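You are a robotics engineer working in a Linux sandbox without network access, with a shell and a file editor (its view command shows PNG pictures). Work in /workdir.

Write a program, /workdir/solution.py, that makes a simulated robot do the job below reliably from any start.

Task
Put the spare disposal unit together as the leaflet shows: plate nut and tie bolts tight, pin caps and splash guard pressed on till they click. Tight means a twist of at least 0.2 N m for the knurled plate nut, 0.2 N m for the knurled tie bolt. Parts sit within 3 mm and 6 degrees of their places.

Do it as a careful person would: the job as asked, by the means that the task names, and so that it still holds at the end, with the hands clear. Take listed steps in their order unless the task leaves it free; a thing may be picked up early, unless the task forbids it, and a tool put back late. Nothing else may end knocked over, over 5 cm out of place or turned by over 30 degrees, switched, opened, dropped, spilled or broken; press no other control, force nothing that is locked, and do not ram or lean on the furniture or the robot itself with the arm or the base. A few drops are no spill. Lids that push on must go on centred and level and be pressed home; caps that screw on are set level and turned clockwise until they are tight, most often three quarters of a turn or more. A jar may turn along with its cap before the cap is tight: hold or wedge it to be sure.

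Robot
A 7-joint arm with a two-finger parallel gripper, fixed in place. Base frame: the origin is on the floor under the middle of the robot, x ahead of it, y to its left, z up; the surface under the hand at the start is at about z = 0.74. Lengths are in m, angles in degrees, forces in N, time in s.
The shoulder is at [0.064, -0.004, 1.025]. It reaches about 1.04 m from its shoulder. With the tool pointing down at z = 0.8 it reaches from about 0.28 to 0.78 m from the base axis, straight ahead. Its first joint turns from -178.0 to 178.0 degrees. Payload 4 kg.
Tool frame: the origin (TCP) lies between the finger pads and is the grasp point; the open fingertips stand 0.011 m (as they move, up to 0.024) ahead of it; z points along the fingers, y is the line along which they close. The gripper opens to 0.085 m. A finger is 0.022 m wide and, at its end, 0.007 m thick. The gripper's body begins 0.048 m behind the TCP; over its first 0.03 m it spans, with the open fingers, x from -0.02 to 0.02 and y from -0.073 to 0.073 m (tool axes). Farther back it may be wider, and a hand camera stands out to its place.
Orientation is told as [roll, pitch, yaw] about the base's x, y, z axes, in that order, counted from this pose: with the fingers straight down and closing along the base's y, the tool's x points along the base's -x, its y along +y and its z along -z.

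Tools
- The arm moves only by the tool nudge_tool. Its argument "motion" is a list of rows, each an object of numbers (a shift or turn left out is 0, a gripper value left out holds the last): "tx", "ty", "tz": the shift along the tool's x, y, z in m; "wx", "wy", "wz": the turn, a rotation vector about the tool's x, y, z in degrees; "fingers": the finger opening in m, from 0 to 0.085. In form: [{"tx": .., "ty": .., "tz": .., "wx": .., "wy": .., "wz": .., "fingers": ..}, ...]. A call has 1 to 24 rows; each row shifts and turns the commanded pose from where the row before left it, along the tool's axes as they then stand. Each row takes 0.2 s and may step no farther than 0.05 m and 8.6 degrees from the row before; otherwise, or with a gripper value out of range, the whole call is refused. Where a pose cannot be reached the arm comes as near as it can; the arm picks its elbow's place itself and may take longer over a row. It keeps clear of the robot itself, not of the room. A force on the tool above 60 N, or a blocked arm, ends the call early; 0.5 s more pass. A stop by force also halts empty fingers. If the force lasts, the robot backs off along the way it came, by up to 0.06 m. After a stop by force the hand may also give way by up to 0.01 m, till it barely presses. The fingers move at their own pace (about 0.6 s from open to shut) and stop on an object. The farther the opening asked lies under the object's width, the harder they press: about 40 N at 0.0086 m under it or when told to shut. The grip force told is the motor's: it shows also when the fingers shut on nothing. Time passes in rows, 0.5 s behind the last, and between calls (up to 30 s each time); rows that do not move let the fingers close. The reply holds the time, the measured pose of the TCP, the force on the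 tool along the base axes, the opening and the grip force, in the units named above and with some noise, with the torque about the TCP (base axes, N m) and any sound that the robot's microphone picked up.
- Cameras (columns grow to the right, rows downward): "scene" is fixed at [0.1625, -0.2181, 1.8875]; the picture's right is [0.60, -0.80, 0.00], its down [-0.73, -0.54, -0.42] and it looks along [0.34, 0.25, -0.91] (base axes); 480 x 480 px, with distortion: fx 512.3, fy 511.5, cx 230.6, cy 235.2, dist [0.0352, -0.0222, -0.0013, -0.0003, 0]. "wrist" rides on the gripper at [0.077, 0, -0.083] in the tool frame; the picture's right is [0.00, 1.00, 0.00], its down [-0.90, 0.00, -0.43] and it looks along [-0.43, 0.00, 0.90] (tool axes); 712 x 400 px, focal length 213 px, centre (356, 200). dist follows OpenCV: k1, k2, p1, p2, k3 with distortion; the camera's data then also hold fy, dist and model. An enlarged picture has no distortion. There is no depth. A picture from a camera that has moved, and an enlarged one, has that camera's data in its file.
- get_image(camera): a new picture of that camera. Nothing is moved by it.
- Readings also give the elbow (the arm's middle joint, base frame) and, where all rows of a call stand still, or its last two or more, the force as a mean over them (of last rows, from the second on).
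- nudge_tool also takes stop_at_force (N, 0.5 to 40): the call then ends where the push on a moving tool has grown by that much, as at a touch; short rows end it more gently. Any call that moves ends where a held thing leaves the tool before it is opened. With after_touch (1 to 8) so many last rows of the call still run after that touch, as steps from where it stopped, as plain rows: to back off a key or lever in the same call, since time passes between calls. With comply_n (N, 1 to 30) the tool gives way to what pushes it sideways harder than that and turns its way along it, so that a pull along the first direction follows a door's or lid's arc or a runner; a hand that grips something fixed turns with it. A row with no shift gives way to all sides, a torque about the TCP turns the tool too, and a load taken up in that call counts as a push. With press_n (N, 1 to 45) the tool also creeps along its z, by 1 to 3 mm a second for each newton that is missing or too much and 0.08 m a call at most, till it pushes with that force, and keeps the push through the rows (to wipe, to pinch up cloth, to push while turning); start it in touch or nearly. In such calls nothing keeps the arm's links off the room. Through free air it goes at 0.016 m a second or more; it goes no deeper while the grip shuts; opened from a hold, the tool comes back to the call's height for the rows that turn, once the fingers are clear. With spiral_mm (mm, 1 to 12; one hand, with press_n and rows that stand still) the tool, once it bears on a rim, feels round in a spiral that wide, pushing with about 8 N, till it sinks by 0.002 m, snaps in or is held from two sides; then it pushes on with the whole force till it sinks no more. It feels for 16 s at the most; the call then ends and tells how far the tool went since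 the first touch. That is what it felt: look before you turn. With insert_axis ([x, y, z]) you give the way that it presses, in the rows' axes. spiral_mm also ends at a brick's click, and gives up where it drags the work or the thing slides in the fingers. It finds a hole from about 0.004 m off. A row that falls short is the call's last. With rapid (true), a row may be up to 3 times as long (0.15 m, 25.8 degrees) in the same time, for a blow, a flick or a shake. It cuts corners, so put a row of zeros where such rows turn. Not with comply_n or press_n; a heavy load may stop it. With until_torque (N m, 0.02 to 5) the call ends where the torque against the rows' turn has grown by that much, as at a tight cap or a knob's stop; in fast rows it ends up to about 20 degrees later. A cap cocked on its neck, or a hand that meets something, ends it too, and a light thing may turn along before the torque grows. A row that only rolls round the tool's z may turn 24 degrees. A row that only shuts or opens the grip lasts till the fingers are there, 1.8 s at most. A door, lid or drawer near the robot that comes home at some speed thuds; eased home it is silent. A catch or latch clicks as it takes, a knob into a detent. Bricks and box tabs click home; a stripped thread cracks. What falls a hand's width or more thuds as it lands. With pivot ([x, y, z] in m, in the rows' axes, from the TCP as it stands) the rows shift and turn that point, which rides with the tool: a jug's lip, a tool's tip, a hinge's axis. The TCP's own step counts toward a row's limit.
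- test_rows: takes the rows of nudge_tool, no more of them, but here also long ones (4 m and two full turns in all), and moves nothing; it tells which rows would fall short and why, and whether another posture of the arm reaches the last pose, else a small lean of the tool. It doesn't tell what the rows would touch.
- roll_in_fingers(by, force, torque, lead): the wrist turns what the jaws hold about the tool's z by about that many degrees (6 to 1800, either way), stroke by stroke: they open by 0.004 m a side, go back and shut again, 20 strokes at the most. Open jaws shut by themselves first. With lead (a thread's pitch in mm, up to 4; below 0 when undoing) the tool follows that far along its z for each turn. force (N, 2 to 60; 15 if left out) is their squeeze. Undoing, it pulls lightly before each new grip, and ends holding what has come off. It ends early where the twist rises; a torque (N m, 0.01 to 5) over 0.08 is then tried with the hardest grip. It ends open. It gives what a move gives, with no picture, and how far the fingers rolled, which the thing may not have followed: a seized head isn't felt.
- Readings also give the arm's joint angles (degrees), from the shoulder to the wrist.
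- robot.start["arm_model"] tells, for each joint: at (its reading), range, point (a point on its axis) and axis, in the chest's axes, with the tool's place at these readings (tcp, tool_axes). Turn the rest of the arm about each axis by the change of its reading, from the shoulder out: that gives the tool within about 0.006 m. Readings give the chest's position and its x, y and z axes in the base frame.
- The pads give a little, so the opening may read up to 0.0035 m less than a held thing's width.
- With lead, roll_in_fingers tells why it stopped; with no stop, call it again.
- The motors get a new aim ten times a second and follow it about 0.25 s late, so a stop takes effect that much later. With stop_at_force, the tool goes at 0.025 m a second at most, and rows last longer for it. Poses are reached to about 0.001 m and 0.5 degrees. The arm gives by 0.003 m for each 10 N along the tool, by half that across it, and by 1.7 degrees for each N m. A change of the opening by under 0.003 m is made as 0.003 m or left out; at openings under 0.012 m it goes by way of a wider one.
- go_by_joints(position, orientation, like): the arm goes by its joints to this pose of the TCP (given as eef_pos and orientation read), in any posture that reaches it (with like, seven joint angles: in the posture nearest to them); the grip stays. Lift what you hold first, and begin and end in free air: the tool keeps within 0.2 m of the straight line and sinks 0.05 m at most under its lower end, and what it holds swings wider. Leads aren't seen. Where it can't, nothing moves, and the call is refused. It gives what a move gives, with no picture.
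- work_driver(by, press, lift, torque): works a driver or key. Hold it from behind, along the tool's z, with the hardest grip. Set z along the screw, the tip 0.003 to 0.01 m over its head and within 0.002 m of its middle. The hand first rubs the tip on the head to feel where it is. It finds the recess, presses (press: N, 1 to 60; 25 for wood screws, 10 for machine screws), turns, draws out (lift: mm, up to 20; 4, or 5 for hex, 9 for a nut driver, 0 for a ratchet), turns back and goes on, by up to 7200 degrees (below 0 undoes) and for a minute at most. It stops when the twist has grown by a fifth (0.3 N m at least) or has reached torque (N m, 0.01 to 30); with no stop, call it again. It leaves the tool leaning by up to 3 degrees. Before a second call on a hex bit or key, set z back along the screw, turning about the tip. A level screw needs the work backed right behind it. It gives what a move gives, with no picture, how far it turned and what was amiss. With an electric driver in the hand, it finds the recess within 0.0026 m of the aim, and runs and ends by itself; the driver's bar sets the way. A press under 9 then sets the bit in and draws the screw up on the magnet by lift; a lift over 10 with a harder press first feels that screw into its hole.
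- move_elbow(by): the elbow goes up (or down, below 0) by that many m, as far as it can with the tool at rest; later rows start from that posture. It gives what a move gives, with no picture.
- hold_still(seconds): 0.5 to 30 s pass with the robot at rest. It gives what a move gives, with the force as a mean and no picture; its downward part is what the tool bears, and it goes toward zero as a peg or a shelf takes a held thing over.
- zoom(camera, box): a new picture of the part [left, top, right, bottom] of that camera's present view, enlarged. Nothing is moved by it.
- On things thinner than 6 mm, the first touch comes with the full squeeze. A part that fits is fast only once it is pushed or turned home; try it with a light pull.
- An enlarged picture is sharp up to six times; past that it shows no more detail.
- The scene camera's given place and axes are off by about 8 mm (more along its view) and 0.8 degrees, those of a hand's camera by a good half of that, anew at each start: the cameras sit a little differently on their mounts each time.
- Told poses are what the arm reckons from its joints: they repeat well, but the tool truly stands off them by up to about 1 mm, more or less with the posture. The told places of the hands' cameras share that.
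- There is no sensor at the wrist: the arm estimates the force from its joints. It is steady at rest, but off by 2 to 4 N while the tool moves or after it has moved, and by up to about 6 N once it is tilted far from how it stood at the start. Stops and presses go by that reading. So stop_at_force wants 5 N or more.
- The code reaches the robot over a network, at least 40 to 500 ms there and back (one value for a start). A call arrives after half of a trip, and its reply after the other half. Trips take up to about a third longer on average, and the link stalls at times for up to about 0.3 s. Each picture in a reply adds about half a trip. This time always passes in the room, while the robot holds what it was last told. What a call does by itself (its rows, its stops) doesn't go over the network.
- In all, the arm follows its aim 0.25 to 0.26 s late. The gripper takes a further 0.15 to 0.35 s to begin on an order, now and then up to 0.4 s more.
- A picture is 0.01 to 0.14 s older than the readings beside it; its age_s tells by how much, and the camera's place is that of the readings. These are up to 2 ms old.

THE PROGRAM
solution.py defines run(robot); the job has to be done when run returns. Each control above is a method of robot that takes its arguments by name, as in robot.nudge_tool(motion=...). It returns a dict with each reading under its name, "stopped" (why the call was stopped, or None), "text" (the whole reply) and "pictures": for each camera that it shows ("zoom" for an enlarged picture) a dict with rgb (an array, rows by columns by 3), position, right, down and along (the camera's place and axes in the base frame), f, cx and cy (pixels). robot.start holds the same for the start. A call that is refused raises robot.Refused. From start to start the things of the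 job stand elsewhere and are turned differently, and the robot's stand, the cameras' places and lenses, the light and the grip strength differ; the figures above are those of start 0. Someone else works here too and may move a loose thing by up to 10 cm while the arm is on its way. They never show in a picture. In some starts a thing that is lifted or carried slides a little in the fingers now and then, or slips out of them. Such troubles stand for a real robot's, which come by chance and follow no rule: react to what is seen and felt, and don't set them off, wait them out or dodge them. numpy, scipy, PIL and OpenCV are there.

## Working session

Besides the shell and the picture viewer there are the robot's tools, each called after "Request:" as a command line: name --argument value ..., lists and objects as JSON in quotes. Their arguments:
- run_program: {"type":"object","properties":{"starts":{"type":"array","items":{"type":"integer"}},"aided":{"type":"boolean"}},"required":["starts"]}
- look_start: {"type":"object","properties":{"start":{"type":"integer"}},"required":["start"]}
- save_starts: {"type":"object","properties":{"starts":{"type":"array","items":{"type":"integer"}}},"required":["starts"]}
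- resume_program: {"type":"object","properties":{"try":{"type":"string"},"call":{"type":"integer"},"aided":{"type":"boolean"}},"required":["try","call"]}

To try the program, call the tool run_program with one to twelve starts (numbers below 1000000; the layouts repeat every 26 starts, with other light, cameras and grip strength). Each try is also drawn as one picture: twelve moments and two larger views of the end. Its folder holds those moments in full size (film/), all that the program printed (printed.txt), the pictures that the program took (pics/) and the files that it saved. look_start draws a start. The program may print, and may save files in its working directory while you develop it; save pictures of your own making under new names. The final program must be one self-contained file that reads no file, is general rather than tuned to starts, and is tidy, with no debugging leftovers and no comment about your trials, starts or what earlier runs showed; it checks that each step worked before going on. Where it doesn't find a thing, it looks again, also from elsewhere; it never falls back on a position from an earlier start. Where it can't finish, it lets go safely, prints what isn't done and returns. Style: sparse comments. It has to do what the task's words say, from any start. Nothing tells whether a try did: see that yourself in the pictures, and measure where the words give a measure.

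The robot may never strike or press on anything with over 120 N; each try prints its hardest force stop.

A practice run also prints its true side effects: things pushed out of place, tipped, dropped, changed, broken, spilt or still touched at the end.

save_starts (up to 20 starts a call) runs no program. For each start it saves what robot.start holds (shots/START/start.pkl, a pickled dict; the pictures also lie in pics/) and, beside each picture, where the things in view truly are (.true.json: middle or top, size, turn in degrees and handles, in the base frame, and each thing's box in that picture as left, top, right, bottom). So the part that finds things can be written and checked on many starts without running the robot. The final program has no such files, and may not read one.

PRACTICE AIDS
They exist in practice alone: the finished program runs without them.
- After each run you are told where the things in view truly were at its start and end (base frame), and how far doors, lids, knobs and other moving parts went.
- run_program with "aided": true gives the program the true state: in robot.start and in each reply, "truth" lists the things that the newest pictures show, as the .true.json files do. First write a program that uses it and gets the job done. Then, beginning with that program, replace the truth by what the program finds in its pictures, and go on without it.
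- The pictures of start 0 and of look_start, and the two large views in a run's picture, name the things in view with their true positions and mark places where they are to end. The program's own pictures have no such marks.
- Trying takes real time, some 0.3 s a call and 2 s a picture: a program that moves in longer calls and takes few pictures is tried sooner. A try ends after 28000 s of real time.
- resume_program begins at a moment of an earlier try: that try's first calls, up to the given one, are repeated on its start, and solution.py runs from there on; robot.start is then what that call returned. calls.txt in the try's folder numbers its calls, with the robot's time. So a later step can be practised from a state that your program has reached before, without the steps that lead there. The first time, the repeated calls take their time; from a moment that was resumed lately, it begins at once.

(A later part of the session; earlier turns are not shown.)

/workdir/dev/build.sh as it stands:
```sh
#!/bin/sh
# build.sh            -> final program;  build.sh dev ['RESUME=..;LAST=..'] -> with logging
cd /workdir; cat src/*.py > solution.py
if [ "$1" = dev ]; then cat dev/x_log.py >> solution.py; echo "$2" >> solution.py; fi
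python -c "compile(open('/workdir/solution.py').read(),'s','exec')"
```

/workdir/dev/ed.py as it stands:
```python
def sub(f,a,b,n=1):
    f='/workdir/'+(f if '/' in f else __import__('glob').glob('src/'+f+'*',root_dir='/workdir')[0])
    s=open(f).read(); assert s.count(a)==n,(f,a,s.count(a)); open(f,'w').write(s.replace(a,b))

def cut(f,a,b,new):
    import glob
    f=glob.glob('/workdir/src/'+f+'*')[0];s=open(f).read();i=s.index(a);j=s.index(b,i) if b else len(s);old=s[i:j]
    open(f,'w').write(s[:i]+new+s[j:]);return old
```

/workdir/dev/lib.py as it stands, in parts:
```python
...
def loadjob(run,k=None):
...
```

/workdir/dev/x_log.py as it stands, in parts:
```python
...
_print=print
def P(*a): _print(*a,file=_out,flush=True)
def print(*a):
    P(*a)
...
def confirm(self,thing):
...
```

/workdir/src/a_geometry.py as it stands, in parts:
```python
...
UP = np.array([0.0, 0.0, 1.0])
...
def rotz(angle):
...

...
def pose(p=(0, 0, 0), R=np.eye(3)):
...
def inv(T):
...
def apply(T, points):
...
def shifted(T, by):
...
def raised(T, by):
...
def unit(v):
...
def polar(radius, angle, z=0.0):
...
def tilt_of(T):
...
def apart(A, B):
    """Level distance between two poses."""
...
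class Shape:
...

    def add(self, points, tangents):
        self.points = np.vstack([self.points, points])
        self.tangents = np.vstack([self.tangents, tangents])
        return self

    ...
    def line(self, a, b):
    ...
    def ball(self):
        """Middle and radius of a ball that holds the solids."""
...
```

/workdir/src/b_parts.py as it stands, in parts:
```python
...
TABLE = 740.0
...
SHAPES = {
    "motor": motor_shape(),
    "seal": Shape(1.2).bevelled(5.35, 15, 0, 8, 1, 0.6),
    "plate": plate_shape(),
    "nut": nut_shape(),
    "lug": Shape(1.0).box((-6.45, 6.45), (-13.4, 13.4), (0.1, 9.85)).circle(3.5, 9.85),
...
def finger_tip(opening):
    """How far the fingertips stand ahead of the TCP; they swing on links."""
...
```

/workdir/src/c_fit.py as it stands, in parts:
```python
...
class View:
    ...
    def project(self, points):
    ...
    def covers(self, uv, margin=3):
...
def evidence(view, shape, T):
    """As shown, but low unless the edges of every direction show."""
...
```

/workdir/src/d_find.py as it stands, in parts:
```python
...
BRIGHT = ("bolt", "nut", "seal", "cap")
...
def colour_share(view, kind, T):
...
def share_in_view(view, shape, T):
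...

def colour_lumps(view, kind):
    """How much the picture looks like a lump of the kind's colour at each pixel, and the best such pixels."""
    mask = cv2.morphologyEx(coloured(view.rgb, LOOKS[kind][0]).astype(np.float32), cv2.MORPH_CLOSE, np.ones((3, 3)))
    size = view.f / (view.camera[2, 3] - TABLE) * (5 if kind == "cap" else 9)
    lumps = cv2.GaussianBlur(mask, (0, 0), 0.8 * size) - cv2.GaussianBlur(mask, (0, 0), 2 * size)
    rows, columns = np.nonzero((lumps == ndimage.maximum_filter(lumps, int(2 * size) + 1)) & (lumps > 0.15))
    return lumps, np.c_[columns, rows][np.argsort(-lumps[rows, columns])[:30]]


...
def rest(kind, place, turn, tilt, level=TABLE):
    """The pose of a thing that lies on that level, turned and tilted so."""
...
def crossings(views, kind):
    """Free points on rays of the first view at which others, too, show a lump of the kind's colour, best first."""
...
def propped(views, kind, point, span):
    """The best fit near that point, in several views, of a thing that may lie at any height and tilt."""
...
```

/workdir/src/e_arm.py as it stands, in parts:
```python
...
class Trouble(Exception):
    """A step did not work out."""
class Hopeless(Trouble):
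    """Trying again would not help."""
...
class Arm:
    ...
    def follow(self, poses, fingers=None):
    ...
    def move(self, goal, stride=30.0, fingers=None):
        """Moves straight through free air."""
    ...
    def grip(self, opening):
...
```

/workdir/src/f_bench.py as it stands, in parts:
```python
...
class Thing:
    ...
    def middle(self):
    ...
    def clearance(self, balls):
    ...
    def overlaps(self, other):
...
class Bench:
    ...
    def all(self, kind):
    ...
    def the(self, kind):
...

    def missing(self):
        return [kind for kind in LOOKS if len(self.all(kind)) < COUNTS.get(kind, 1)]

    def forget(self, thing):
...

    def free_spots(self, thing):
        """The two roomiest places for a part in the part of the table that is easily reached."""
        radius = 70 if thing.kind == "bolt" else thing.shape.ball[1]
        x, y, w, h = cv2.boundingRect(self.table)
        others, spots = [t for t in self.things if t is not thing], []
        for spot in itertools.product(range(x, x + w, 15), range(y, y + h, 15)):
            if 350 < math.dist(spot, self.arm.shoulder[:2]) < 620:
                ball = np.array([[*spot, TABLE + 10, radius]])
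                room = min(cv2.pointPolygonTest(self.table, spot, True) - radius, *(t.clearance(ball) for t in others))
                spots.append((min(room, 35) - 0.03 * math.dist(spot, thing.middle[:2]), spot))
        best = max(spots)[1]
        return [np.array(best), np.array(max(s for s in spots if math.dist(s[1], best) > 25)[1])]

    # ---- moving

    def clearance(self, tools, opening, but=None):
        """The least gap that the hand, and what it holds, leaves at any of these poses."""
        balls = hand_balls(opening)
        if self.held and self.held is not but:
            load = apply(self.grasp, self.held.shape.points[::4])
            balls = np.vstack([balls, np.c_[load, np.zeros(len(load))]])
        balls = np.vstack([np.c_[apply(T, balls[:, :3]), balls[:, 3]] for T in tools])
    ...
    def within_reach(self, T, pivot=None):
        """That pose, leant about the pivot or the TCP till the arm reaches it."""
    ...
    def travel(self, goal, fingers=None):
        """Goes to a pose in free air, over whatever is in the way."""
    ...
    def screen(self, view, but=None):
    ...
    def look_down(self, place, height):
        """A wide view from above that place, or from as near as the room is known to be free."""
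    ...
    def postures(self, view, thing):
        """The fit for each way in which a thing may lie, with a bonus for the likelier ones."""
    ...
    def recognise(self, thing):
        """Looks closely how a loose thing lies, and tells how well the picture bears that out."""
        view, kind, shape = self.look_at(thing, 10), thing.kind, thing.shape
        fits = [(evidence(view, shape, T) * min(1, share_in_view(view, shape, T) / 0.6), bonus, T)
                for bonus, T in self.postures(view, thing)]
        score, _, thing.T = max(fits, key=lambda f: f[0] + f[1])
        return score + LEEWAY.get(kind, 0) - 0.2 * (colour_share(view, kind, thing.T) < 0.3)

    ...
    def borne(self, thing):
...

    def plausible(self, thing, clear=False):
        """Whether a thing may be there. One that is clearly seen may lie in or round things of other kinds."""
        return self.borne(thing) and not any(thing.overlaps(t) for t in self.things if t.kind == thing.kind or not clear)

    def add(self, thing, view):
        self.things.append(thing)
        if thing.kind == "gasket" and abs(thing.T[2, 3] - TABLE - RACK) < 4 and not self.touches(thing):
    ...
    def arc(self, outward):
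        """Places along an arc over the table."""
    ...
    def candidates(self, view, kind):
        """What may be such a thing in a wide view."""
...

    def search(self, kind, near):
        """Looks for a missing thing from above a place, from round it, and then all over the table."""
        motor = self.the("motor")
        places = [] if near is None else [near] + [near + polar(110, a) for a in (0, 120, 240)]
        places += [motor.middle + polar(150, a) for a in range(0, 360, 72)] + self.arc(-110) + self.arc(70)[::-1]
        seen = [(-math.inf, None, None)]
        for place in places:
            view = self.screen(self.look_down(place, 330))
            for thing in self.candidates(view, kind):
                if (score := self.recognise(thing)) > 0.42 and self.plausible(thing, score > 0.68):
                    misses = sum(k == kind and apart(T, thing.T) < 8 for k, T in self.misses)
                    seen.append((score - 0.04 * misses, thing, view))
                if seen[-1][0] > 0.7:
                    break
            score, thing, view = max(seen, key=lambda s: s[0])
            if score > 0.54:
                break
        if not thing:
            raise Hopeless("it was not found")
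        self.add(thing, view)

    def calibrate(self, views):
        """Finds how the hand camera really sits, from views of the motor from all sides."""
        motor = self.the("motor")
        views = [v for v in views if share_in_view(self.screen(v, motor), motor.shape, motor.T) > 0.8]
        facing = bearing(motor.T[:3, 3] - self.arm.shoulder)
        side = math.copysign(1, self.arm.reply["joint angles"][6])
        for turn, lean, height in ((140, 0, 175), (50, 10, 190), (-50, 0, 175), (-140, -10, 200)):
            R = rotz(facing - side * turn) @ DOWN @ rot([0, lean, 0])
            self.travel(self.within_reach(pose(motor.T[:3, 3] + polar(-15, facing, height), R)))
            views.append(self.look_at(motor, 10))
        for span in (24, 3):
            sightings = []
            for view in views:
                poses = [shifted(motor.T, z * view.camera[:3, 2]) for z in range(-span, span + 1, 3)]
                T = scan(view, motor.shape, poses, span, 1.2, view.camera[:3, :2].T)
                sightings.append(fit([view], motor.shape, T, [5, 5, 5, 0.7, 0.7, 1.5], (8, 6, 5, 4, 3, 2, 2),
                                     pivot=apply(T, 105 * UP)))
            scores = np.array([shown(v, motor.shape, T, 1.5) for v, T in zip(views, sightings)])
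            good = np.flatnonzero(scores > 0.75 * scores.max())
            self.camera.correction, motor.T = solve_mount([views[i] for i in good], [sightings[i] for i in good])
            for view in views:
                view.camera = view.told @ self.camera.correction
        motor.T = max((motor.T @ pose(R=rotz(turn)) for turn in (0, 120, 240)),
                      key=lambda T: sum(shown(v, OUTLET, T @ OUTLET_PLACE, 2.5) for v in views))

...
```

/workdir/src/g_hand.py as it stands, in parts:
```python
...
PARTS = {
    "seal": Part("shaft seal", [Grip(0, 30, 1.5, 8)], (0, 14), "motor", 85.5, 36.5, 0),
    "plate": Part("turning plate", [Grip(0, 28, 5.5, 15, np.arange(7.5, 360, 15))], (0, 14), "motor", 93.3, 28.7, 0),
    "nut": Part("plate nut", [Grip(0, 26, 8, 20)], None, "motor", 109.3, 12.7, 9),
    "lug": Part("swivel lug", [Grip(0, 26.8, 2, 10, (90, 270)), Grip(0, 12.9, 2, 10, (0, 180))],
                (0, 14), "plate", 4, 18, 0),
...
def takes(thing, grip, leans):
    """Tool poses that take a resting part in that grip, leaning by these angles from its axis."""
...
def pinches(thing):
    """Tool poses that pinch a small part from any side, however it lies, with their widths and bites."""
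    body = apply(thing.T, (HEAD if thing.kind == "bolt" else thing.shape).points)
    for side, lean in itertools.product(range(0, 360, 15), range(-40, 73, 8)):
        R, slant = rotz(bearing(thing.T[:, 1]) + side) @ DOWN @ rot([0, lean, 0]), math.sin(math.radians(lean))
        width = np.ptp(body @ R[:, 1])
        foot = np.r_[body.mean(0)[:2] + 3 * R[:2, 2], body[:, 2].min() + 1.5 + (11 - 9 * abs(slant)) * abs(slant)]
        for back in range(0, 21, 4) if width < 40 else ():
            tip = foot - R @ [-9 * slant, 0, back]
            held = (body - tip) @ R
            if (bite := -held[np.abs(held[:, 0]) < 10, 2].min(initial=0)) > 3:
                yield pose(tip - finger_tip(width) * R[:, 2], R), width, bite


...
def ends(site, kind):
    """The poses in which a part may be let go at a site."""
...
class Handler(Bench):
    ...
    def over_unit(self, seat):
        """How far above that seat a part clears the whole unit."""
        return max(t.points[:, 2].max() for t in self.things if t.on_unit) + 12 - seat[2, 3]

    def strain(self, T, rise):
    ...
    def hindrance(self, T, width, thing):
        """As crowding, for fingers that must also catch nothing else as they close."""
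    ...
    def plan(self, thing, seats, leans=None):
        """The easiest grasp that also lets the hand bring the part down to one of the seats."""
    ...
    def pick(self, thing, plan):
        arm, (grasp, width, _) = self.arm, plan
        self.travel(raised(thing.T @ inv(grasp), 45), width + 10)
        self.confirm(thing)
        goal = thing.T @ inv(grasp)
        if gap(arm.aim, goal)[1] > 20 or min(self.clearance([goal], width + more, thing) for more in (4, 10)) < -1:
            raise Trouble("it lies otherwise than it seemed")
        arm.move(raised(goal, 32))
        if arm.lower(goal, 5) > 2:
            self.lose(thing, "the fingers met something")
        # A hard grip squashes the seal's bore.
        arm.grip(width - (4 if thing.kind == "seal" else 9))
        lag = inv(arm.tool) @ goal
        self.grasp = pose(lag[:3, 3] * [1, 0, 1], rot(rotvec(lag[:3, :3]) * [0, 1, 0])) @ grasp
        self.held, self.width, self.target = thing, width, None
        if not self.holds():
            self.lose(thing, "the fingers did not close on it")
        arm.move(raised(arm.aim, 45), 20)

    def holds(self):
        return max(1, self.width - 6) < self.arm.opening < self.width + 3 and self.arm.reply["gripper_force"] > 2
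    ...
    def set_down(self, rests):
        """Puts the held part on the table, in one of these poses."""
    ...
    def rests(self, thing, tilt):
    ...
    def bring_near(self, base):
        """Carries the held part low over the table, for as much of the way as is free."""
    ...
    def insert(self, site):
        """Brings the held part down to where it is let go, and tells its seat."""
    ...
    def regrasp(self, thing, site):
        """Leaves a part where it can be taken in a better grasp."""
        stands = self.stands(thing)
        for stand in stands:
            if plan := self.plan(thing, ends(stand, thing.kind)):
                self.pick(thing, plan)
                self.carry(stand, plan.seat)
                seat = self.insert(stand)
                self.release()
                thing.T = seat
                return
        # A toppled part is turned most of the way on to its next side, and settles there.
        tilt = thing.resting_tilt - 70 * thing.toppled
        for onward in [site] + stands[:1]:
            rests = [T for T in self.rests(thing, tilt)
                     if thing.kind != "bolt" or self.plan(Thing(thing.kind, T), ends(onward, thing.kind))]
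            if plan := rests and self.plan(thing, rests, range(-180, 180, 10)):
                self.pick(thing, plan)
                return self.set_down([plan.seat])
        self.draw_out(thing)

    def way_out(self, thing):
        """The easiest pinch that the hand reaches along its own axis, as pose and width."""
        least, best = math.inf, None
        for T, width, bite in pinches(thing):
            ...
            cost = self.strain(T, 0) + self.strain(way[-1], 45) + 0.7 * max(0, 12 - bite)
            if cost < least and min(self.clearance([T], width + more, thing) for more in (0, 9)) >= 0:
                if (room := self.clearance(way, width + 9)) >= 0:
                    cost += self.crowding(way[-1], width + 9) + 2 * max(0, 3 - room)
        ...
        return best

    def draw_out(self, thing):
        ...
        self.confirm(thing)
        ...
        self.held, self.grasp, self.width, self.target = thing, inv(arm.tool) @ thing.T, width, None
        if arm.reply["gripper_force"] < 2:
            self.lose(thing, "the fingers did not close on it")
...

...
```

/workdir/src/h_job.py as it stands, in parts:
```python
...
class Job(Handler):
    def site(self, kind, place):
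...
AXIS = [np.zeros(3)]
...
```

View /tmp/a.png

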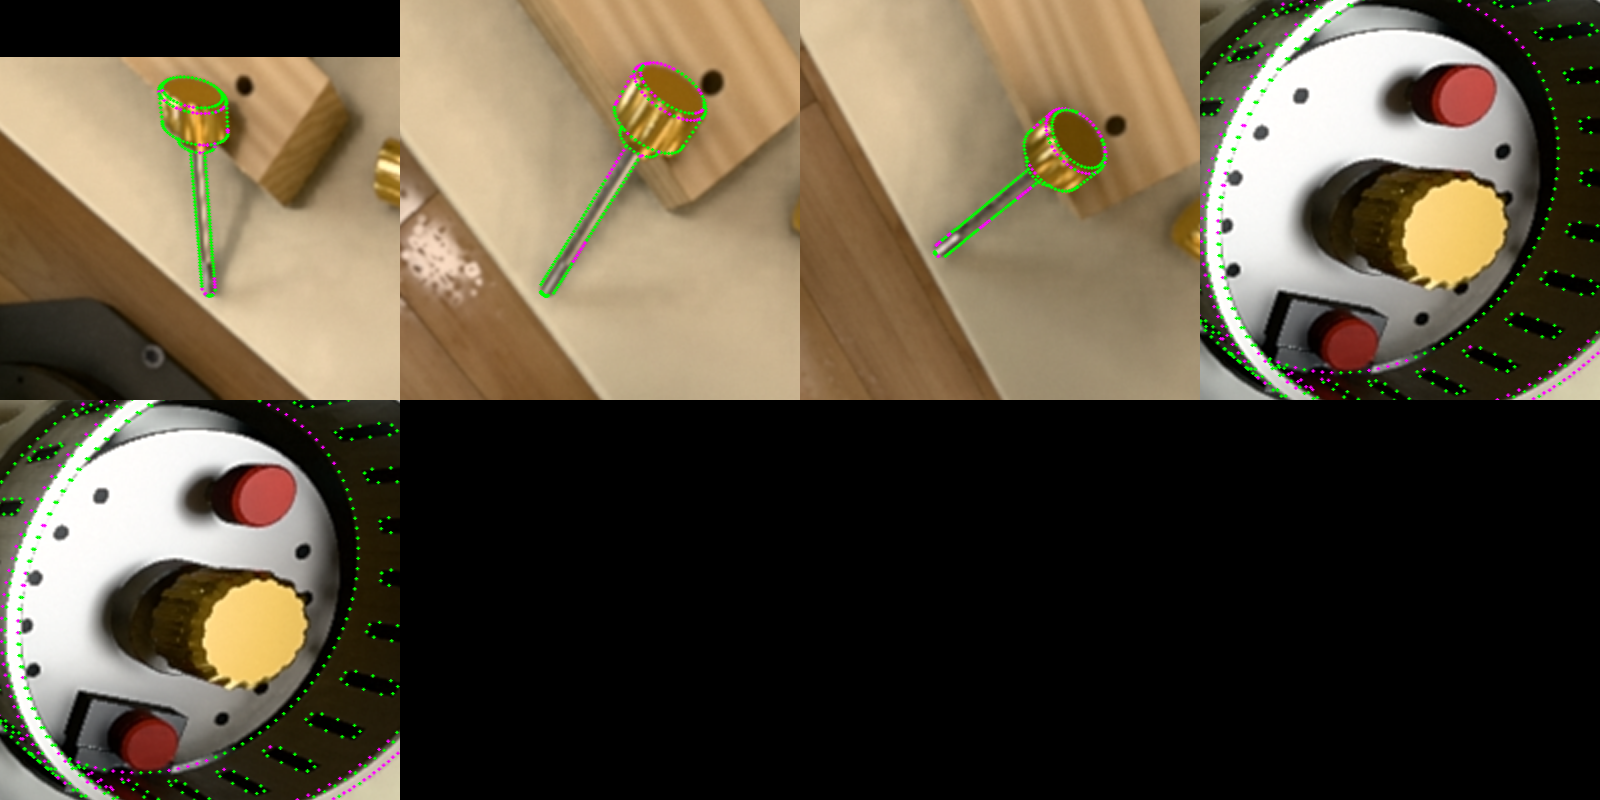

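```bash
cd /workdir/dev; cat > /tmp/e.py <<'EOF'
from ed import sub,cut
cut('f_','    def search(self, kind, near):','    def calibrate(','''    def odd_ones(self, views, kind, tried):
        """What several wide views show of such a thing in an odd pose, as (evidence, thing)."""
        if kind in BRIGHT:
            points, span = crossings(views, kind), 7
        else:
            points, span = [np.r_[self.the("motor").T[:2, 3], self.summit() + SHAPES[kind].ball[0][2] - 5]], 54
        for point in [p for p in points if sum(math.dist(p, q) < 12 for q in tried) < 2][:2]:
            near = [view for view in views if view.covers(view.project(point), 20)][:4]
            if len(near) > 1 and near[0] is views[0] and kind != "lug":
                tried.append(point)
                thing = Thing(kind, propped(near, kind, point, span))
                if max(colour_share(view, kind, thing.T) for view in near) > 0.4:
                    yield sorted(support(view, thing.shape, thing.T) for view in near)[-2], thing

    def search(self, kind, near):
        """Looks for a missing thing from above a place, from round it, and then all over the table."""
        motor = self.the("motor")
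        places = [] if near is None else [near] + [near + polar(110, a) for a in (0, 120, 240)]
        places += [motor.middle + polar(150, a) for a in range(0, 360, 72)] + self.arc(-110) + self.arc(70)[::-1]
        seen, views, tried = [(-math.inf, None, None)], [], []
        for place in places:
            height = self.summit() - TABLE + 210 if math.dist(place[:2], motor.middle[:2]) < 200 else 330
            views.insert(0, view := self.screen(self.look_down(place, height)))
            plain = ((self.recognise(thing), thing) for thing in self.candidates(view, kind))
            odd = (found for found in self.odd_ones(views, kind, tried) if found[0] > 0.66)
            for score, thing in itertools.chain(plain, odd):
                if score > 0.42 and self.plausible(thing, score > 0.68):
                    misses = sum(k == kind and apart(T, thing.T) < 8 for k, T in self.misses)
                    seen.append((score - 0.04 * misses, thing, view))
                if seen[-1][0] > 0.7:
                    break
            score, thing, view = max(seen, key=lambda s: s[0])
            if score > (0.54 if len(views) > 3 else 0.66):
                break
        if not thing:
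            raise Hopeless("it was not found")
        self.add(thing, view)

''')
sub('f_','''        fits = [(evidence(view, shape, T) * min(1, share_in_view(view, shape, T) / 0.6), bonus, T)
                for bonus, T in self.postures(view, thing)]''','''        fits = [(support(view, shape, T), bonus, T) for bonus, T in self.postures(view, thing)]''')
sub('d_','def colour_lumps(','''def support(view, shape, T):
    """The evidence for a pose, lessened where little of the shape would be in view."""
    return evidence(view, shape, T) * min(1, share_in_view(view, shape, T) / 0.6)


def colour_lumps(''')
sub('f_','    def missing(self):','''    def summit(self):
        return max(t.points[:, 2].max() for t in self.things if t.on_unit)

    def missing(self):''')
sub('g_','max(t.points[:, 2].max() for t in self.things if t.on_unit) + 12','self.summit() + 12')
cut('f_','    def plausible(','    def add(','''    def plausible(self, thing, clear=False):
        """Whether a thing may be there. One that is clearly seen may lie in or round things that look unlike it."""
        alike = ("nut", "bolt") if thing.kind in ("nut", "bolt") else (thing.kind,)
        return self.borne(thing) and not any(thing.overlaps(t) for t in self.things if t.kind in alike or not clear)

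''')
EOF
PYTHONPATH=. python /tmp/e.py; sh sh.sh 022_start66 90 150 'plan|==|TROUBLE|confirm|STOP' | cut -c1-210; cat sh.sh
```

```text
>> 022_start66
TROUBLE in install dropped
== recover (call 90, real 407)
TROUBLE in recover it is not seen in its place
== recover (call 93, real 409)
== install nut (call 95, real 411)
== search nut (call 95, real 411)
fit#100 confirm nut [379.95 417.18 849.86] tilt 90.0 yaw -102.0 ag=0.72 err=[-1.1 3.4 -0.1]
== regrasp nut (call 100, real 420)
plan nut None 0.3s
== draw_out nut (call 100, real 421)
fit#104 confirm nut [381.09 413.27 849.83] tilt 90.0 yaw -102.0 ag=0.63 err=[0. -0.5 -0.2]
== set_down (call 108, real 441)
TROUBLE in draw_out it had to be moved first
TROUBLE in regrasp it had to be moved first
TROUBLE in install it had to be moved first
== recover (call 113, real 451)
== install nut (call 115, real 452)
== search nut (call 115, real 452)
fit#120 confirm nut [302.05 412.36 739.98] tilt 0.0 yaw 0.0 ag=0.58 err=[4. 2.4 -3. ]
plan nut [302.05 412.36 739.98] tilt 0.0 yaw 0.0 pick lean 8 q=[64. 41. 0. 106. 13. 28. 121.] place lean 8 q=[53. 35. 0. 88. 8. 53. 122.] 0.9s
fit#124 confirm nut [285.42 410.13 752.84] tilt 90.0 yaw 12.0 ag=0.54 err=[-2.8 2.2 -0.2]
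TROUBLE in install it lies otherwise than it seemed
== recover (call 124, real 464)
== install nut (call 126, real 466)
== regrasp nut (call 126, real 466)
plan nut None 0.9s
== draw_out nut (call 126, real 467)
fit#130 confirm nut [298.52 420.68 752.82] tilt 90.0 yaw -78.0 ag=0.74 err=[2.6 0.9 -0.2]
== set_down (call 134, real 483)
TROUBLE in draw_out it had to be moved first
TROUBLE in regrasp it had to be moved first
TROUBLE in install it had to be moved first
== recover (call 140, real 492)
== install nut (call 142, real 493)
== search nut (call 142, real 493)
fit#147 confirm nut [297.12 415.73 752.83] tilt 90.0 yaw -96.0 ag=0.77 err=[0.1 -0.2 -0.2]
== regrasp nut (call 147, real 499)
plan nut None 0.7s
== draw_out nut (call 147, real 501)
#!/bin/sh
# sh.sh run from to : compact log between call numbers
python - "$@" <<'P'
import sys,re
a=sys.argv[1:];n=0;print('>>',a[0])
for l in open(f'/workdir/runs/{a[0]}/out.txt'):
    m=re.match(r' +(?:fit)?#(\d+)',l);n=int(m[1]) if m else n
    if int(a[1])<=n<=int(a[2]) and not l.startswith('    lag') and (len(a)<4 or re.search(a[3],l)):
        l=re.sub(r" d=.*? ag=",' ag=',l);l=re.sub(r"\{'stop_at_force': (\d+)\}",r'sf\1',l);l=re.sub(r" t=\d+| n=\d+| j3=\S+ j7=\S+|\{.*?\}| rows|_by_joints|_in_fingers| ->",'',l)
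        print(re.sub(r' +',' ',l.strip()).replace('[ ','[')[:170])
P
```

```bash
cd /workdir/dev; sh sh.sh 022_start65 205 240 'plan|==|TROUBLE|confirm|STOP' | cut -c1-170; echo; sh sh.sh 022_start65 328 420 'plan|==|TROUBLE|confirm|STOP' | cut -c1-170 | head -50
```

```text
>> 022_start65
TROUBLE in install flipped
== recover (call 208, real 688)
== install nut (call 210, real 689)
== search nut (call 210, real 689)
fit#216 confirm nut [643.55 299.93 752.83] tilt 90.0 yaw 18.0 ag=0.52 err=[113. 130.8 2.8]
fit#217 confirm nut [639.12 295.78 764.82] tilt 90.0 yaw 18.0 ag=0.41 err=[108.6 126.7 14.8]
fit#218 confirm nut [677.69 292.65 739.98] tilt 0.0 yaw -0.0 ag=0.38 err=[156.7 126.6 -0. ]
fit#225 confirm nut [522. 166.18 739.9 ] tilt 0.0 yaw -0.0 ag=0.83 err=[1. 0.2 -0.1]
plan nut [522. 166.18 739.9 ] tilt 0.0 yaw 0.0 pick lean 0 q=[20. 44. 0. 97. -0. 39. -140.] place lean 0 q=[6. 36. 0. 85. -0. 59. -141.] 0.2s
fit#229 confirm nut [521.65 166.11 740.22] tilt 0.0 yaw 0.0 ag=0.76 err=[0.7 0.1 0.2]

>> 022_start65
== install cap (call 328, real 837)
== search cap (call 328, real 837)
fit#333 confirm cap [614.74 35.27 844.13] tilt 90.0 yaw -114.0 ag=0.76 err=[0.5 0.2 0.1]
== regrasp cap (call 333, real 845)
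plan cap None 0.0s
== draw_out cap (call 333, real 845)
fit#337 confirm cap [614.94 35.1 844.43] tilt 90.0 yaw -114.0 ag=0.79 err=[0.7 0.1 0.4]
#341 8 [607.5 33.3 897.5] F[-0.1, 0.9, 0.6] w=0.0/27 stopped in row 3: the held thing left the tool; the commanded pose is now the measured one STOP
TROUBLE in draw_out a move fell short (stopped in row 3: the held thing left the tool; the commanded pose is now the measured one)
TROUBLE in regrasp a move fell short (stopped in row 3: the held thing left the tool; the commanded pose is now the measured one)
TROUBLE in install a move fell short (stopped in row 3: the held thing left the tool; the commanded pose is now the measured one)
== recover (call 341, real 860)
== install cap (call 343, real 861)
== search cap (call 343, real 861)
fit#348 confirm cap [613.02 25.72 848.76] tilt 169.5 yaw -179.9 ag=0.58 err=[3.7 -1. -0.6]
fit#352 confirm cap [610.71 24.88 837.13] tilt 0.0 yaw 0.0 ag=0.44 err=[0.7 -1.1 -1.4]
fit#360 confirm cap [612.66 30.36 844.24] tilt 90.0 yaw -114.0 ag=0.82 err=[0.4 -0.7 0.2]
== regrasp cap (call 360, real 883)
plan cap None 0.1s
== draw_out cap (call 360, real 883)
fit#364 confirm cap [611.29 31.02 846.47] tilt 88.9 yaw -27.6 ag=0.88 err=[-1. 0. 2.6]
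== set_down (call 368, real 902)
TROUBLE in set_down the hand has no room there
TROUBLE in draw_out the hand has no room there
TROUBLE in regrasp the hand has no room there
TROUBLE in install the hand has no room there
== recover (call 368, real 902)
== install cap (call 370, real 904)
== search cap (call 370, real 904)
fit#375 confirm cap [607.59 18.32 837.08] tilt 0.0 yaw 0.0 ag=0.85 err=[0.6 -0.7 0.6]
plan cap None 0.5s
== regrasp cap (call 375, real 911)
plan cap [607.59 18.32 837.08] tilt 0.0 yaw 0.0 pick lean 20 q=[12. 36. 0. 96. 26. 40. 104.] place lean 20 q=[-16. 56. 0. 73. -19. 63. -48.] 0.5s
fit#379 confirm cap [607.04 18.82 849.4 ] tilt 175.4 yaw -179.9 ag=0.87 err=[-0.2 0.2 1.9]
TROUBLE in regrasp it lies otherwise than it seemed
TROUBLE in install it lies otherwise than it seemed
== recover (call 379, real 919)
== install cap (call 381, real 922)
== regrasp cap (call 381, real 922)
plan cap None 1.1s
== draw_out cap (call 381, real 923)
fit#385 confirm cap [607.99 18. 849.38] tilt 175.4 yaw -179.9 ag=0.92 err=[0.7 -0.7 1.9]
#389 9 [595.7 25.4 883.2] F[-0.6, -0.4, 0.5] w=2.1/0 stopped in row 2: the held thing left the tool; the commanded pose is now the measured one STOP
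TROUBLE in draw_out a move fell short (stopped in row 2: the held thing left the tool; the commanded pose is now the measured one)
TROUBLE in regrasp a move fell short (stopped in row 2: the held thing left the tool; the commanded pose is now the measured one)
TROUBLE in install a move fell short (stopped in row 2: the held thing left the tool; the commanded pose is now the measured one)
== recover (call 389, real 942)
== install cap (call 391, real 943)
== search cap (call 391, real 943)
```

```bash
cd /workdir/dev; cat > t_right.py <<'EOF'
from lib import *
def one(run):
    job=loadjob(run,2);out=[]
    for kind,tilt in(('nut',90),('nut',180),('cap',90),('cap',180),('lug',90)):
        t=job.the(kind);T0=t.T;s=''
        for turn in range(0,360,45):
            t.T=rest(kind,T0[:3,3],turn,tilt)
            p=job.plan(t,job.rests(t,tilt-70),range(-180,180,10))
            s+=' --/--' if p is None else f" {180-tilt_of(t.T@inv(p.grasp)):2.0f}/{180-tilt_of(p.seat@inv(p.grasp)):2.0f}"
        t.T=T0;out.append(f'{run} {kind} {tilt} r={np.hypot(*(T0[:2,3]-job.arm.shoulder[:2])):.0f}'+s)
    return out
from multiprocessing import Pool
for o in Pool(2).map(one,sys.argv[1:]): print(*o,sep='\n')
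EOF
PYTHONPATH=.:$PYTHONPATH python t_right.py 022_start66 023_start20 023_start21 023_start92
```

```text
022_start66 nut 90 r=370 --/-- --/-- --/-- --/-- --/-- --/-- --/-- --/--
022_start66 nut 180 r=370 20/51 20/51 20/51 20/51 20/51 20/51 20/51 20/51
022_start66 cap 90 r=484 --/-- --/-- --/-- --/-- --/-- --/-- --/-- --/--
022_start66 cap 180 r=484 20/51 20/51 20/51 20/51 20/51 20/51 20/51 20/51
022_start66 lug 90 r=477 --/-- --/-- --/-- --/-- --/-- --/-- --/-- --/--
023_start20 nut 90 r=643 10/60 10/60 20/50 20/50 25/51 20/50 20/50 20/50
023_start20 nut 180 r=643 20/51 20/50 20/51 20/50 20/50 20/50 20/50 20/50
023_start20 cap 90 r=507 --/-- --/-- --/-- --/-- --/-- --/-- --/-- --/--
023_start20 cap 180 r=507 20/51 20/51 20/51 20/51 20/51 10/60 20/51 20/51
023_start20 lug 90 r=372 --/-- --/-- --/-- --/-- --/-- --/-- --/-- --/--
023_start21 nut 90 r=686 --/-- --/-- 20/50 20/50 --/-- 20/50 20/50 10/60
023_start21 nut 180 r=686 20/51 20/51 20/50 20/51 20/50 20/51 20/51 20/51
023_start21 cap 90 r=675 --/-- --/-- 20/50 20/50 --/-- --/-- 20/50 10/60
023_start21 cap 180 r=675 20/50 20/51 20/51 20/50 20/51 20/50 20/50 20/51
023_start21 lug 90 r=561 20/50 20/50 20/50 20/50 20/50 --/-- 20/50 20/50
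023_start92 nut 90 r=371 --/-- --/-- --/-- --/-- --/-- --/-- --/-- --/--
023_start92 nut 180 r=371 20/51 20/51 20/51 20/51 20/51 20/51 20/51 20/51
023_start92 cap 90 r=483 --/-- --/-- --/-- --/-- --/-- --/-- --/-- --/--
023_start92 cap 180 r=483 20/51 20/51 20/51 20/51 20/51 20/51 20/51 20/51
023_start92 lug 90 r=475 --/-- --/-- --/-- --/-- --/-- --/-- --/-- --/--
```

```bash
cd /workdir/dev; cat > /tmp/t.py <<'EOF'
from lib import *
job=loadjob('023_start92',2);t=job.the('cap');t.T=rest('cap',t.T[:3,3],45,90);g=PARTS['cap'].grips[0]
rests=job.rests(t,20);print(job.free_spots(t),job.arm.shoulder,job.over_unit(rests[0]))
for pick in takes(t,g,range(-180,180,10)):
    grasp=inv(pick)@t.T
    if abs(pick[2,1])>.1: continue
    ok=[]
    for s in rests:
        pl=s@inv(grasp)
        if job.strain(pl,45)<99: ok.append((round(180-tilt_of(pl)),round(job.strain(pl,max(job.over_unit(rests[0]),45)),1),round(job.clearance([pl],22,t),1)))
    print(round(180-tilt_of(pick)),'x up',pick[2,0].round(2),'strain',round(job.strain(pick,45),1),'hind',round(job.hindrance(pick,14,t),1),np.array(ok[:4]).tolist())
EOF
PYTHONPATH=.:$PYTHONPATH python /tmp/t.py
```

```text
[array([ 85, 494]), array([115, 479])] [  59.9    0.1 1024.9] 134.1948281211387
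20 x up -0.34 strain 1.2 hind 0.0 [[90.0, 10.1, -102.3], [90.0, 9.6, -102.3], [90.0, 9.5, -102.3], [90.0, 10.4, -102.3]]
10 x up -0.17 strain 0.4 hind 0.0 [[80.0, 9.0, -81.9], [80.0, 8.4, -81.9], [80.0, 8.0, -81.9], [80.0, 8.2, -81.9]]
0 x up 0.0 strain 0.0 hind 0.0 [[70.0, 7.1, -61.2], [70.0, 6.5, -61.2], [70.0, 6.5, -61.2], [70.0, 6.9, -61.2]]
10 x up 0.17 strain 0.4 hind 0.0 [[60.0, 5.9, -38.2], [60.0, 5.2, -38.2], [60.0, 5.2, -38.2], [60.0, inf, -38.2]]
20 x up 0.34 strain 1.6 hind 0.0 [[50.0, 4.0, -13.2], [50.0, 4.0, -13.2], [50.0, 4.9, -25.9], [50.0, 4.0, -13.2]]
20 x up -0.34 strain 1.0 hind 0.0 []
10 x up -0.17 strain 0.4 hind 0.0 []
0 x up 0.0 strain 0.0 hind 0.0 []
10 x up 0.17 strain 0.4 hind 0.0 []
20 x up 0.34 strain 1.2 hind 0.0 []
```

```bash
cd /workdir/dev; sh sh.sh 022_start54 78 92 | cut -c1-150; sh sh.sh 022_start59 55 58 | cut -c1-150;  sh sh.sh 022_start65 336 341 | cut -c1-150; sh sh.sh 022_start65 364 369 | cut -c1-150; sh sh.sh 022_start63 219 900 'TROUBLE in install|== install' | uniq | cut -c1-100 | head -20
```

```text
>> 022_start54
#78 4 [674.2 150.6 998.1] F[-1.3, 2.8, -1.0] w=36.7/0
== install seal (call 78, real 426)
== search seal (call 78, real 426)
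#79 2 f=85.0 [674.3 150.6 998.1] F[-1.2, 2.8, -1.1] w=85.3/0
#80 go [688. 90.4 975. ] F[-0.9, 3.6, 2.4] w=85.3/0
#81 2 [688. 90.5 975.1] F[-1.1, 3.6, 2.4] w=85.3/0
fit#83 confirm seal [666.17 184.48 825.71] tilt 0.0 yaw 0.0 ag=0.81 err=[-1.8 0.5 1. ]
sure 0.81
plan seal None 1.0s
== regrasp seal (call 83, real 433)
plan seal [666.17 184.48 825.71] tilt 0.0 yaw 0.0 pick lean 50 q=[-5. 68. 0. 47. -46. 88. 122.] place lean 50 q=[46. 77. 0. 43. 41. 91. -132.] 2.0s
#84 2 f=40.0 [688. 90.5 975.1] F[-1.0, 3.5, 2.3] w=40.3/0
#85 go [671.7 165. 895.7] F[-1.3, 3.7, 2.4] w=40.3/0
#86 2 [671.6 165.2 896. ] F[-1.3, 3.7, 2.3] w=40.3/0
fit#87 confirm seal [667.3 183.95 825.37] tilt 0.0 yaw 0.0 ag=0.90 err=[-0.7 -0.1 0.7]
sure 0.90
#88 2 [672.1 164.9 882. ] F[-0.8, 4.0, 2.3] w=40.3/0
#89 7 sf8 [672.4 165.1 850.9] F[-0.3, 3.7, 1.0] w=40.3/0
#90 1 f=26.0 [672.4 165.1 850.9] F[-0.4, 3.8, 1.0] w=26.3/0
TROUBLE in regrasp the fingers did not close on it
TROUBLE in install the fingers did not close on it
== recover (call 90, real 442)
#91 1 f=34.3 [672.3 165. 850.8] F[-0.2, 3.9, 0.9] w=34.6/0
#92 4 [672.7 164.6 890.7] F[-2.6, 5.0, 1.8] w=34.6/0
== install seal (call 92, real 444)
== search seal (call 92, real 444)
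>> 022_start59
#55 2 f=85.0 [560.8 -10.3 1006.7] F[0.3, -0.1, 0.0] w=85.1/0
#56 go [575.7 -60.4 975.4] F[-1.2, 1.7, 1.2] w=85.1/0
#57 2 [575.7 -60.4 975.4] F[-1.3, 1.8, 1.2] w=85.1/0
>> 022_start65
#336 2 [602.5 37.2 941.6] F[-0.3, 1.9, 0.9] w=22.0/0
fit#337 confirm cap [614.94 35.1 844.43] tilt 90.0 yaw -114.0 ag=0.79 err=[0.7 0.1 0.4]
sure 0.79
#338 2 [602.5 37.2 941.5] F[-0.3, 1.8, 0.9] w=22.0/0
#339 14 sf8 [610.4 30.7 872.5] F[-0.1, 0.4, 1.4] w=22.0/0
#340 1 f=1.3 [610.4 31.2 872.5] F[-1.0, 1.9, 2.3] w=0.0/25
#341 8 [607.5 33.3 897.5] F[-0.1, 0.9, 0.6] w=0.0/27 stopped in row 3: the held thing left the tool; the commanded pose is now the measured one STOP
TROUBLE in draw_out a move fell short (stopped in row 3: the held thing left the tool; the commanded pose is now the measured one)
TROUBLE in regrasp a move fell short (stopped in row 3: the held thing left the tool; the commanded pose is now the measured one)
TROUBLE in install a move fell short (stopped in row 3: the held thing left the tool; the commanded pose is now the measured one)
== recover (call 341, real 860)
>> 022_start65
fit#364 confirm cap [611.29 31.02 846.47] tilt 88.9 yaw -27.6 ag=0.88 err=[-1. 0. 2.6]
sure 0.88
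#365 2 [597.3 30.1 942. ] F[-0.3, 0.3, 1.1] w=20.3/0
#366 14 sf8 [606.4 26.2 872.5] F[-1.0, 1.3, 0.7] w=20.3/0
#367 1 f=0.0 [606.3 26.6 872.4] F[-0.7, 1.6, 1.9] w=0.0/25
#368 8 [596.7 30.2 942.1] F[0.3, 1.0, 0.7] w=0.0/25
== set_down (call 368, real 902)
TROUBLE in set_down the hand has no room there
TROUBLE in draw_out the hand has no room there
TROUBLE in regrasp the hand has no room there
TROUBLE in install the hand has no room there
== recover (call 368, real 902)
#369 1 f=8.0 [596.7 30.2 941.9] F[0.3, 0.9, 0.7] w=8.0/0
>> 022_start63
TROUBLE in install the hand has no room there
== install cap (call 225, real 626)
== install cap (call 246, real 657)
== install ring (call 268, real 692)
TROUBLE in install dropped
== install ring (call 286, real 719)
TROUBLE in install it is not seen in its place
== install ring (call 297, real 734)
TROUBLE in install the hand has no room there
== install ring (call 423, real 936)
TROUBLE in install it does not go into its place
== install ring (call 498, real 1067)
TROUBLE in install it does not go into its place
== install ring (call 574, real 1186)
TROUBLE in install it does not go into its place
== install ring (call 649, real 1300)
TROUBLE in install it does not go into its place
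== install ring (call 724, real 1423)
TROUBLE in install it does not go into its place
```

```bash
cd /workdir/dev; cat > /tmp/e.py <<'EOF'
from ed import sub,cut
cut('f_','    def free_spots(','    # ---- moving','''    def free_spots(self, thing):
        """Roomy places for a part where the table is easily reached: two near it, and more if it must be turned over."""
        radius = 70 if thing.kind == "bolt" else thing.shape.ball[1] + 25 * thing.toppled
        x, y, w, h = cv2.boundingRect(self.table)
        others, spots = [t for t in self.things if t is not thing], []
        for spot in itertools.product(range(x, x + w, 15), range(y, y + h, 15)):
            if 350 < math.dist(spot, self.arm.shoulder[:2]) < 620 + 80 * thing.toppled:
                ball = np.array([[*spot, TABLE + 10, radius]])
                room = min(cv2.pointPolygonTest(self.table, spot, True) - radius, *(t.clearance(ball) for t in others))
                spots.append((min(room, 35) - 0.03 * math.dist(spot, thing.middle[:2]), spot))
        chosen, (count, spacing) = [], (6, 90) if thing.toppled else (2, 25)
        for _, spot in sorted(spots, reverse=True):
            if len(chosen) < count and all(math.dist(spot, other) > spacing for other in chosen):
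                chosen.append(np.array(spot))
        return chosen

''')
sub('g_','''        for back in range(0, 21, 4) if width < 40 else ():
            tip = foot - R @ [-9 * slant, 0, back]
            held = (body - tip) @ R
            if (bite := -held[np.abs(held[:, 0]) < 10, 2].min(initial=0)) > 3:
                yield pose(tip - finger_tip(width) * R[:, 2], R), width, bite''','''        for back, aside in itertools.product(range(0, 21, 4), (0, -3.5, 3.5, -7, 7) if abs(lean) < 10 else (0,)):
            tip = foot - R @ [aside - 9 * slant, 0, back]
            held = (body - tip) @ R
            touched = (np.abs(held[:, 0]) < 9) & (np.abs(held[:, 1]) > width / 2 - 1)
            if width < 40 and (bite := -held[touched, 2].min(initial=0)) > 2:
                yield pose(tip - finger_tip(width) * R[:, 2], R), width, bite - 0.3 * abs(aside)''')
sub('g_','for more in (0, 9)) >= 0','for more in (0, 7)) >= 0');sub('g_','width + 9)','width + 7)',3)
sub('g_','if arm.reply["gripper_force"] < 2:','if arm.reply["gripper_force"] < 2 or arm.opening < 4:')
sub('g_','thing.resting_tilt - 70 * thing.toppled','thing.resting_tilt - 65 * thing.toppled\n        leans = range(-180, 180, 10) if thing.toppled or thing.kind == "bolt" else None')
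sub('g_','self.plan(thing, rests, range(-180, 180, 10))','self.plan(thing, rests, leans)')
sub('g_','''        arm.move(raised(arm.aim, 45), 20)

''','''        self.lift_off()

    def lift_off(self):
        """Lifts the held part, and away from the table's edge where there is room."""
        arm, place = self.arm, self.held.middle[:2]
        clear, inward = raised(arm.aim, 12), np.r_[unit(self.table.mean((0, 1)) - place), 0]
        near_edge = cv2.pointPolygonTest(self.table, place.tolist(), True) < 50
        for shift in (50, 25, 0) if near_edge else (0,):
            way = [clear, *arm.line(shifted(clear, 33 * UP + shift * inward), 20, clear)]
            if arm.room(way[-1]) >= 0 and self.clearance(way, arm.opening) > 12:
                break
        arm.follow(way)

''')
EOF
PYTHONPATH=. python /tmp/e.py; sed -i 's/tilt-70/tilt-65/' t_right.py; time PYTHONPATH=.:$PYTHONPATH python t_right.py 022_start66 023_start20 023_start21 023_start92 | grep -v " 180 "
cat > /tmp/t.py <<'EOF'
from lib import *
import time
job=loadjob('023_start21',0);m=job.the('motor').T
for kind,tilt,z in(('seal',0,86),('seal',90,86)):
  t=job.the(kind);s=''
  for r in(21,26,31,36):
    t.T=rest(kind,apply(m,polar(r,70)),10,tilt,TABLE+z);t0=time.time();p=not tilt and job.plan(t,ends(job.site(kind,AXIS[0]),kind));w=job.way_out(t)
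    s+=f" r{r}: plan {bool(p)} "+('none' if w is None else f"lean {180-tilt_of(w[0]):.0f} {apply(inv(w[0]),t.middle).round(1)}")+f' {time.time()-t0:.0f}s'
  print(kind,tilt,s)
EOF
PYTHONPATH=.:$PYTHONPATH python /tmp/t.py
```

```text
022_start66 nut 90 r=370 20/45 20/45 20/45 20/45 20/45 20/45  0/65 20/45
022_start66 cap 90 r=484 20/45 20/45 20/45 20/45 20/45 20/45 --/-- 20/45
022_start66 lug 90 r=477 20/45 20/45 10/55  0/65 10/55 10/55 10/55 10/55
023_start20 nut 90 r=643 10/55 10/55 20/45 20/45 20/45 20/45 20/45 20/45
023_start20 cap 90 r=507 20/45 20/45 20/45 20/45 20/45 10/55 20/45 20/45
023_start20 lug 90 r=372 --/-- --/-- 20/45 20/45  0/65 --/-- --/-- --/--
023_start21 nut 90 r=686  0/65  0/65 20/45 20/45 20/45 10/55 20/45 10/55
023_start21 cap 90 r=675 --/-- --/-- 20/45 20/45 --/-- --/-- 20/45 10/55
023_start21 lug 90 r=561 20/45 20/45 20/45 20/45 20/45 --/-- 20/45 20/45
023_start92 nut 90 r=371 20/45 20/45 20/45 20/45 20/45 20/45  0/65 20/45
023_start92 cap 90 r=483 20/45 20/45 20/45 20/45 20/45 20/45 --/-- 20/45
023_start92 lug 90 r=475 20/45 10/55 10/55  0/65 10/55 10/55 10/55 10/55
seal 0  r21: plan True lean 0 [ 0.  -0.  21.7] 2s r26: plan True lean 0 [-0.   0.  21.7] 2s r31: plan True lean 0 [ 0.  -0.  21.7] 2s r36: plan False lean 0 [ 7.   0.  21.7] 1s
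seal 90  r21: plan False lean 0 [-1.2  0.7 14.2] 2s r26: plan False lean 0 [-1.2  0.7 14.2] 3s r31: plan False lean 0 [ 2.3  0.7 14.2] 2s r36: plan False lean 8 [ 5.8  0.7 15.8] 3s
real	1m25.529s
user	2m46.380s
sys	0m0.198s
```

```bash
cd /workdir/dev; cat > x_over2.py <<'EOF'

_carry=Job.carry;_todo={}
SETS=[dict(nut=90,cap=180,mount='o'),dict(nut=180,lug=90,guard='o'),dict(cap=90,plate='o',mount='o'),dict(seal='o',nut='t',cap='t',lug='t')]
def _dropping(self,site,end):
    arm,kind=self.arm,self.held.kind
    if 'rng' not in _todo:
        _todo['rng']=np.random.default_rng(int(abs(self.camera.correction[0,3])*1e5));_todo.update(SETS[_todo['rng'].integers(len(SETS))])
    rng=_todo['rng'];how=_todo.pop(kind,None) if site.base.on_unit else None
    if not how: return _carry(self,site,end)
    self.target=site;thing=self.held;_print('drop',kind,how);P('DROP',kind,how)
    if how=='o':
        self.bring_near(site.base)
        goal=raised(end,max(site.entry-site.release+12,self.over_unit(end)))@inv(self.grasp);off=polar(rng.uniform(5,45),rng.uniform(0,360),rng.uniform(0,15))
        self.travel(self.within_reach(raised(shifted(goal,off),6)))
    elif how!='t':
        if how==180:
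            self.set_down([raised(T,3) for T in self.rests(thing,0)]);self.look_down(thing.middle,270);self.confirm(thing)
        for tilt in (65,155)[:how//90]:
            if how==180 or 1:
                if self.held: self.set_down([raised(T,1) for T in self.rests(thing,0)])
                T0=thing.T;thing.T=rest(kind,thing.middle,0,90);spots=self.free_spots(thing);thing.T=T0
                rests=[rest(kind,s,turn,tilt)@pose(R=rotz(sp)) for s in spots for turn in range(0,360,30) for sp in ([0,180] if kind=='lug' else [0])]
                plan=self.plan(thing,rests,range(-180,180,10))
                if not plan: _print('no flip');break
                self.pick(thing,plan);self.set_down([plan.seat]);self.look_down(thing.middle,270);self.recognise(thing)
        self.forget(thing);raise Trouble('flipped')
    arm.grip(self.width+6);arm.grip(max(0,self.width-9))
    raise Trouble('dropped')
Job.carry=_dropping
EOF
sh build.sh dev "$(cat x_over2.py)"
```

```text
(no output)
```

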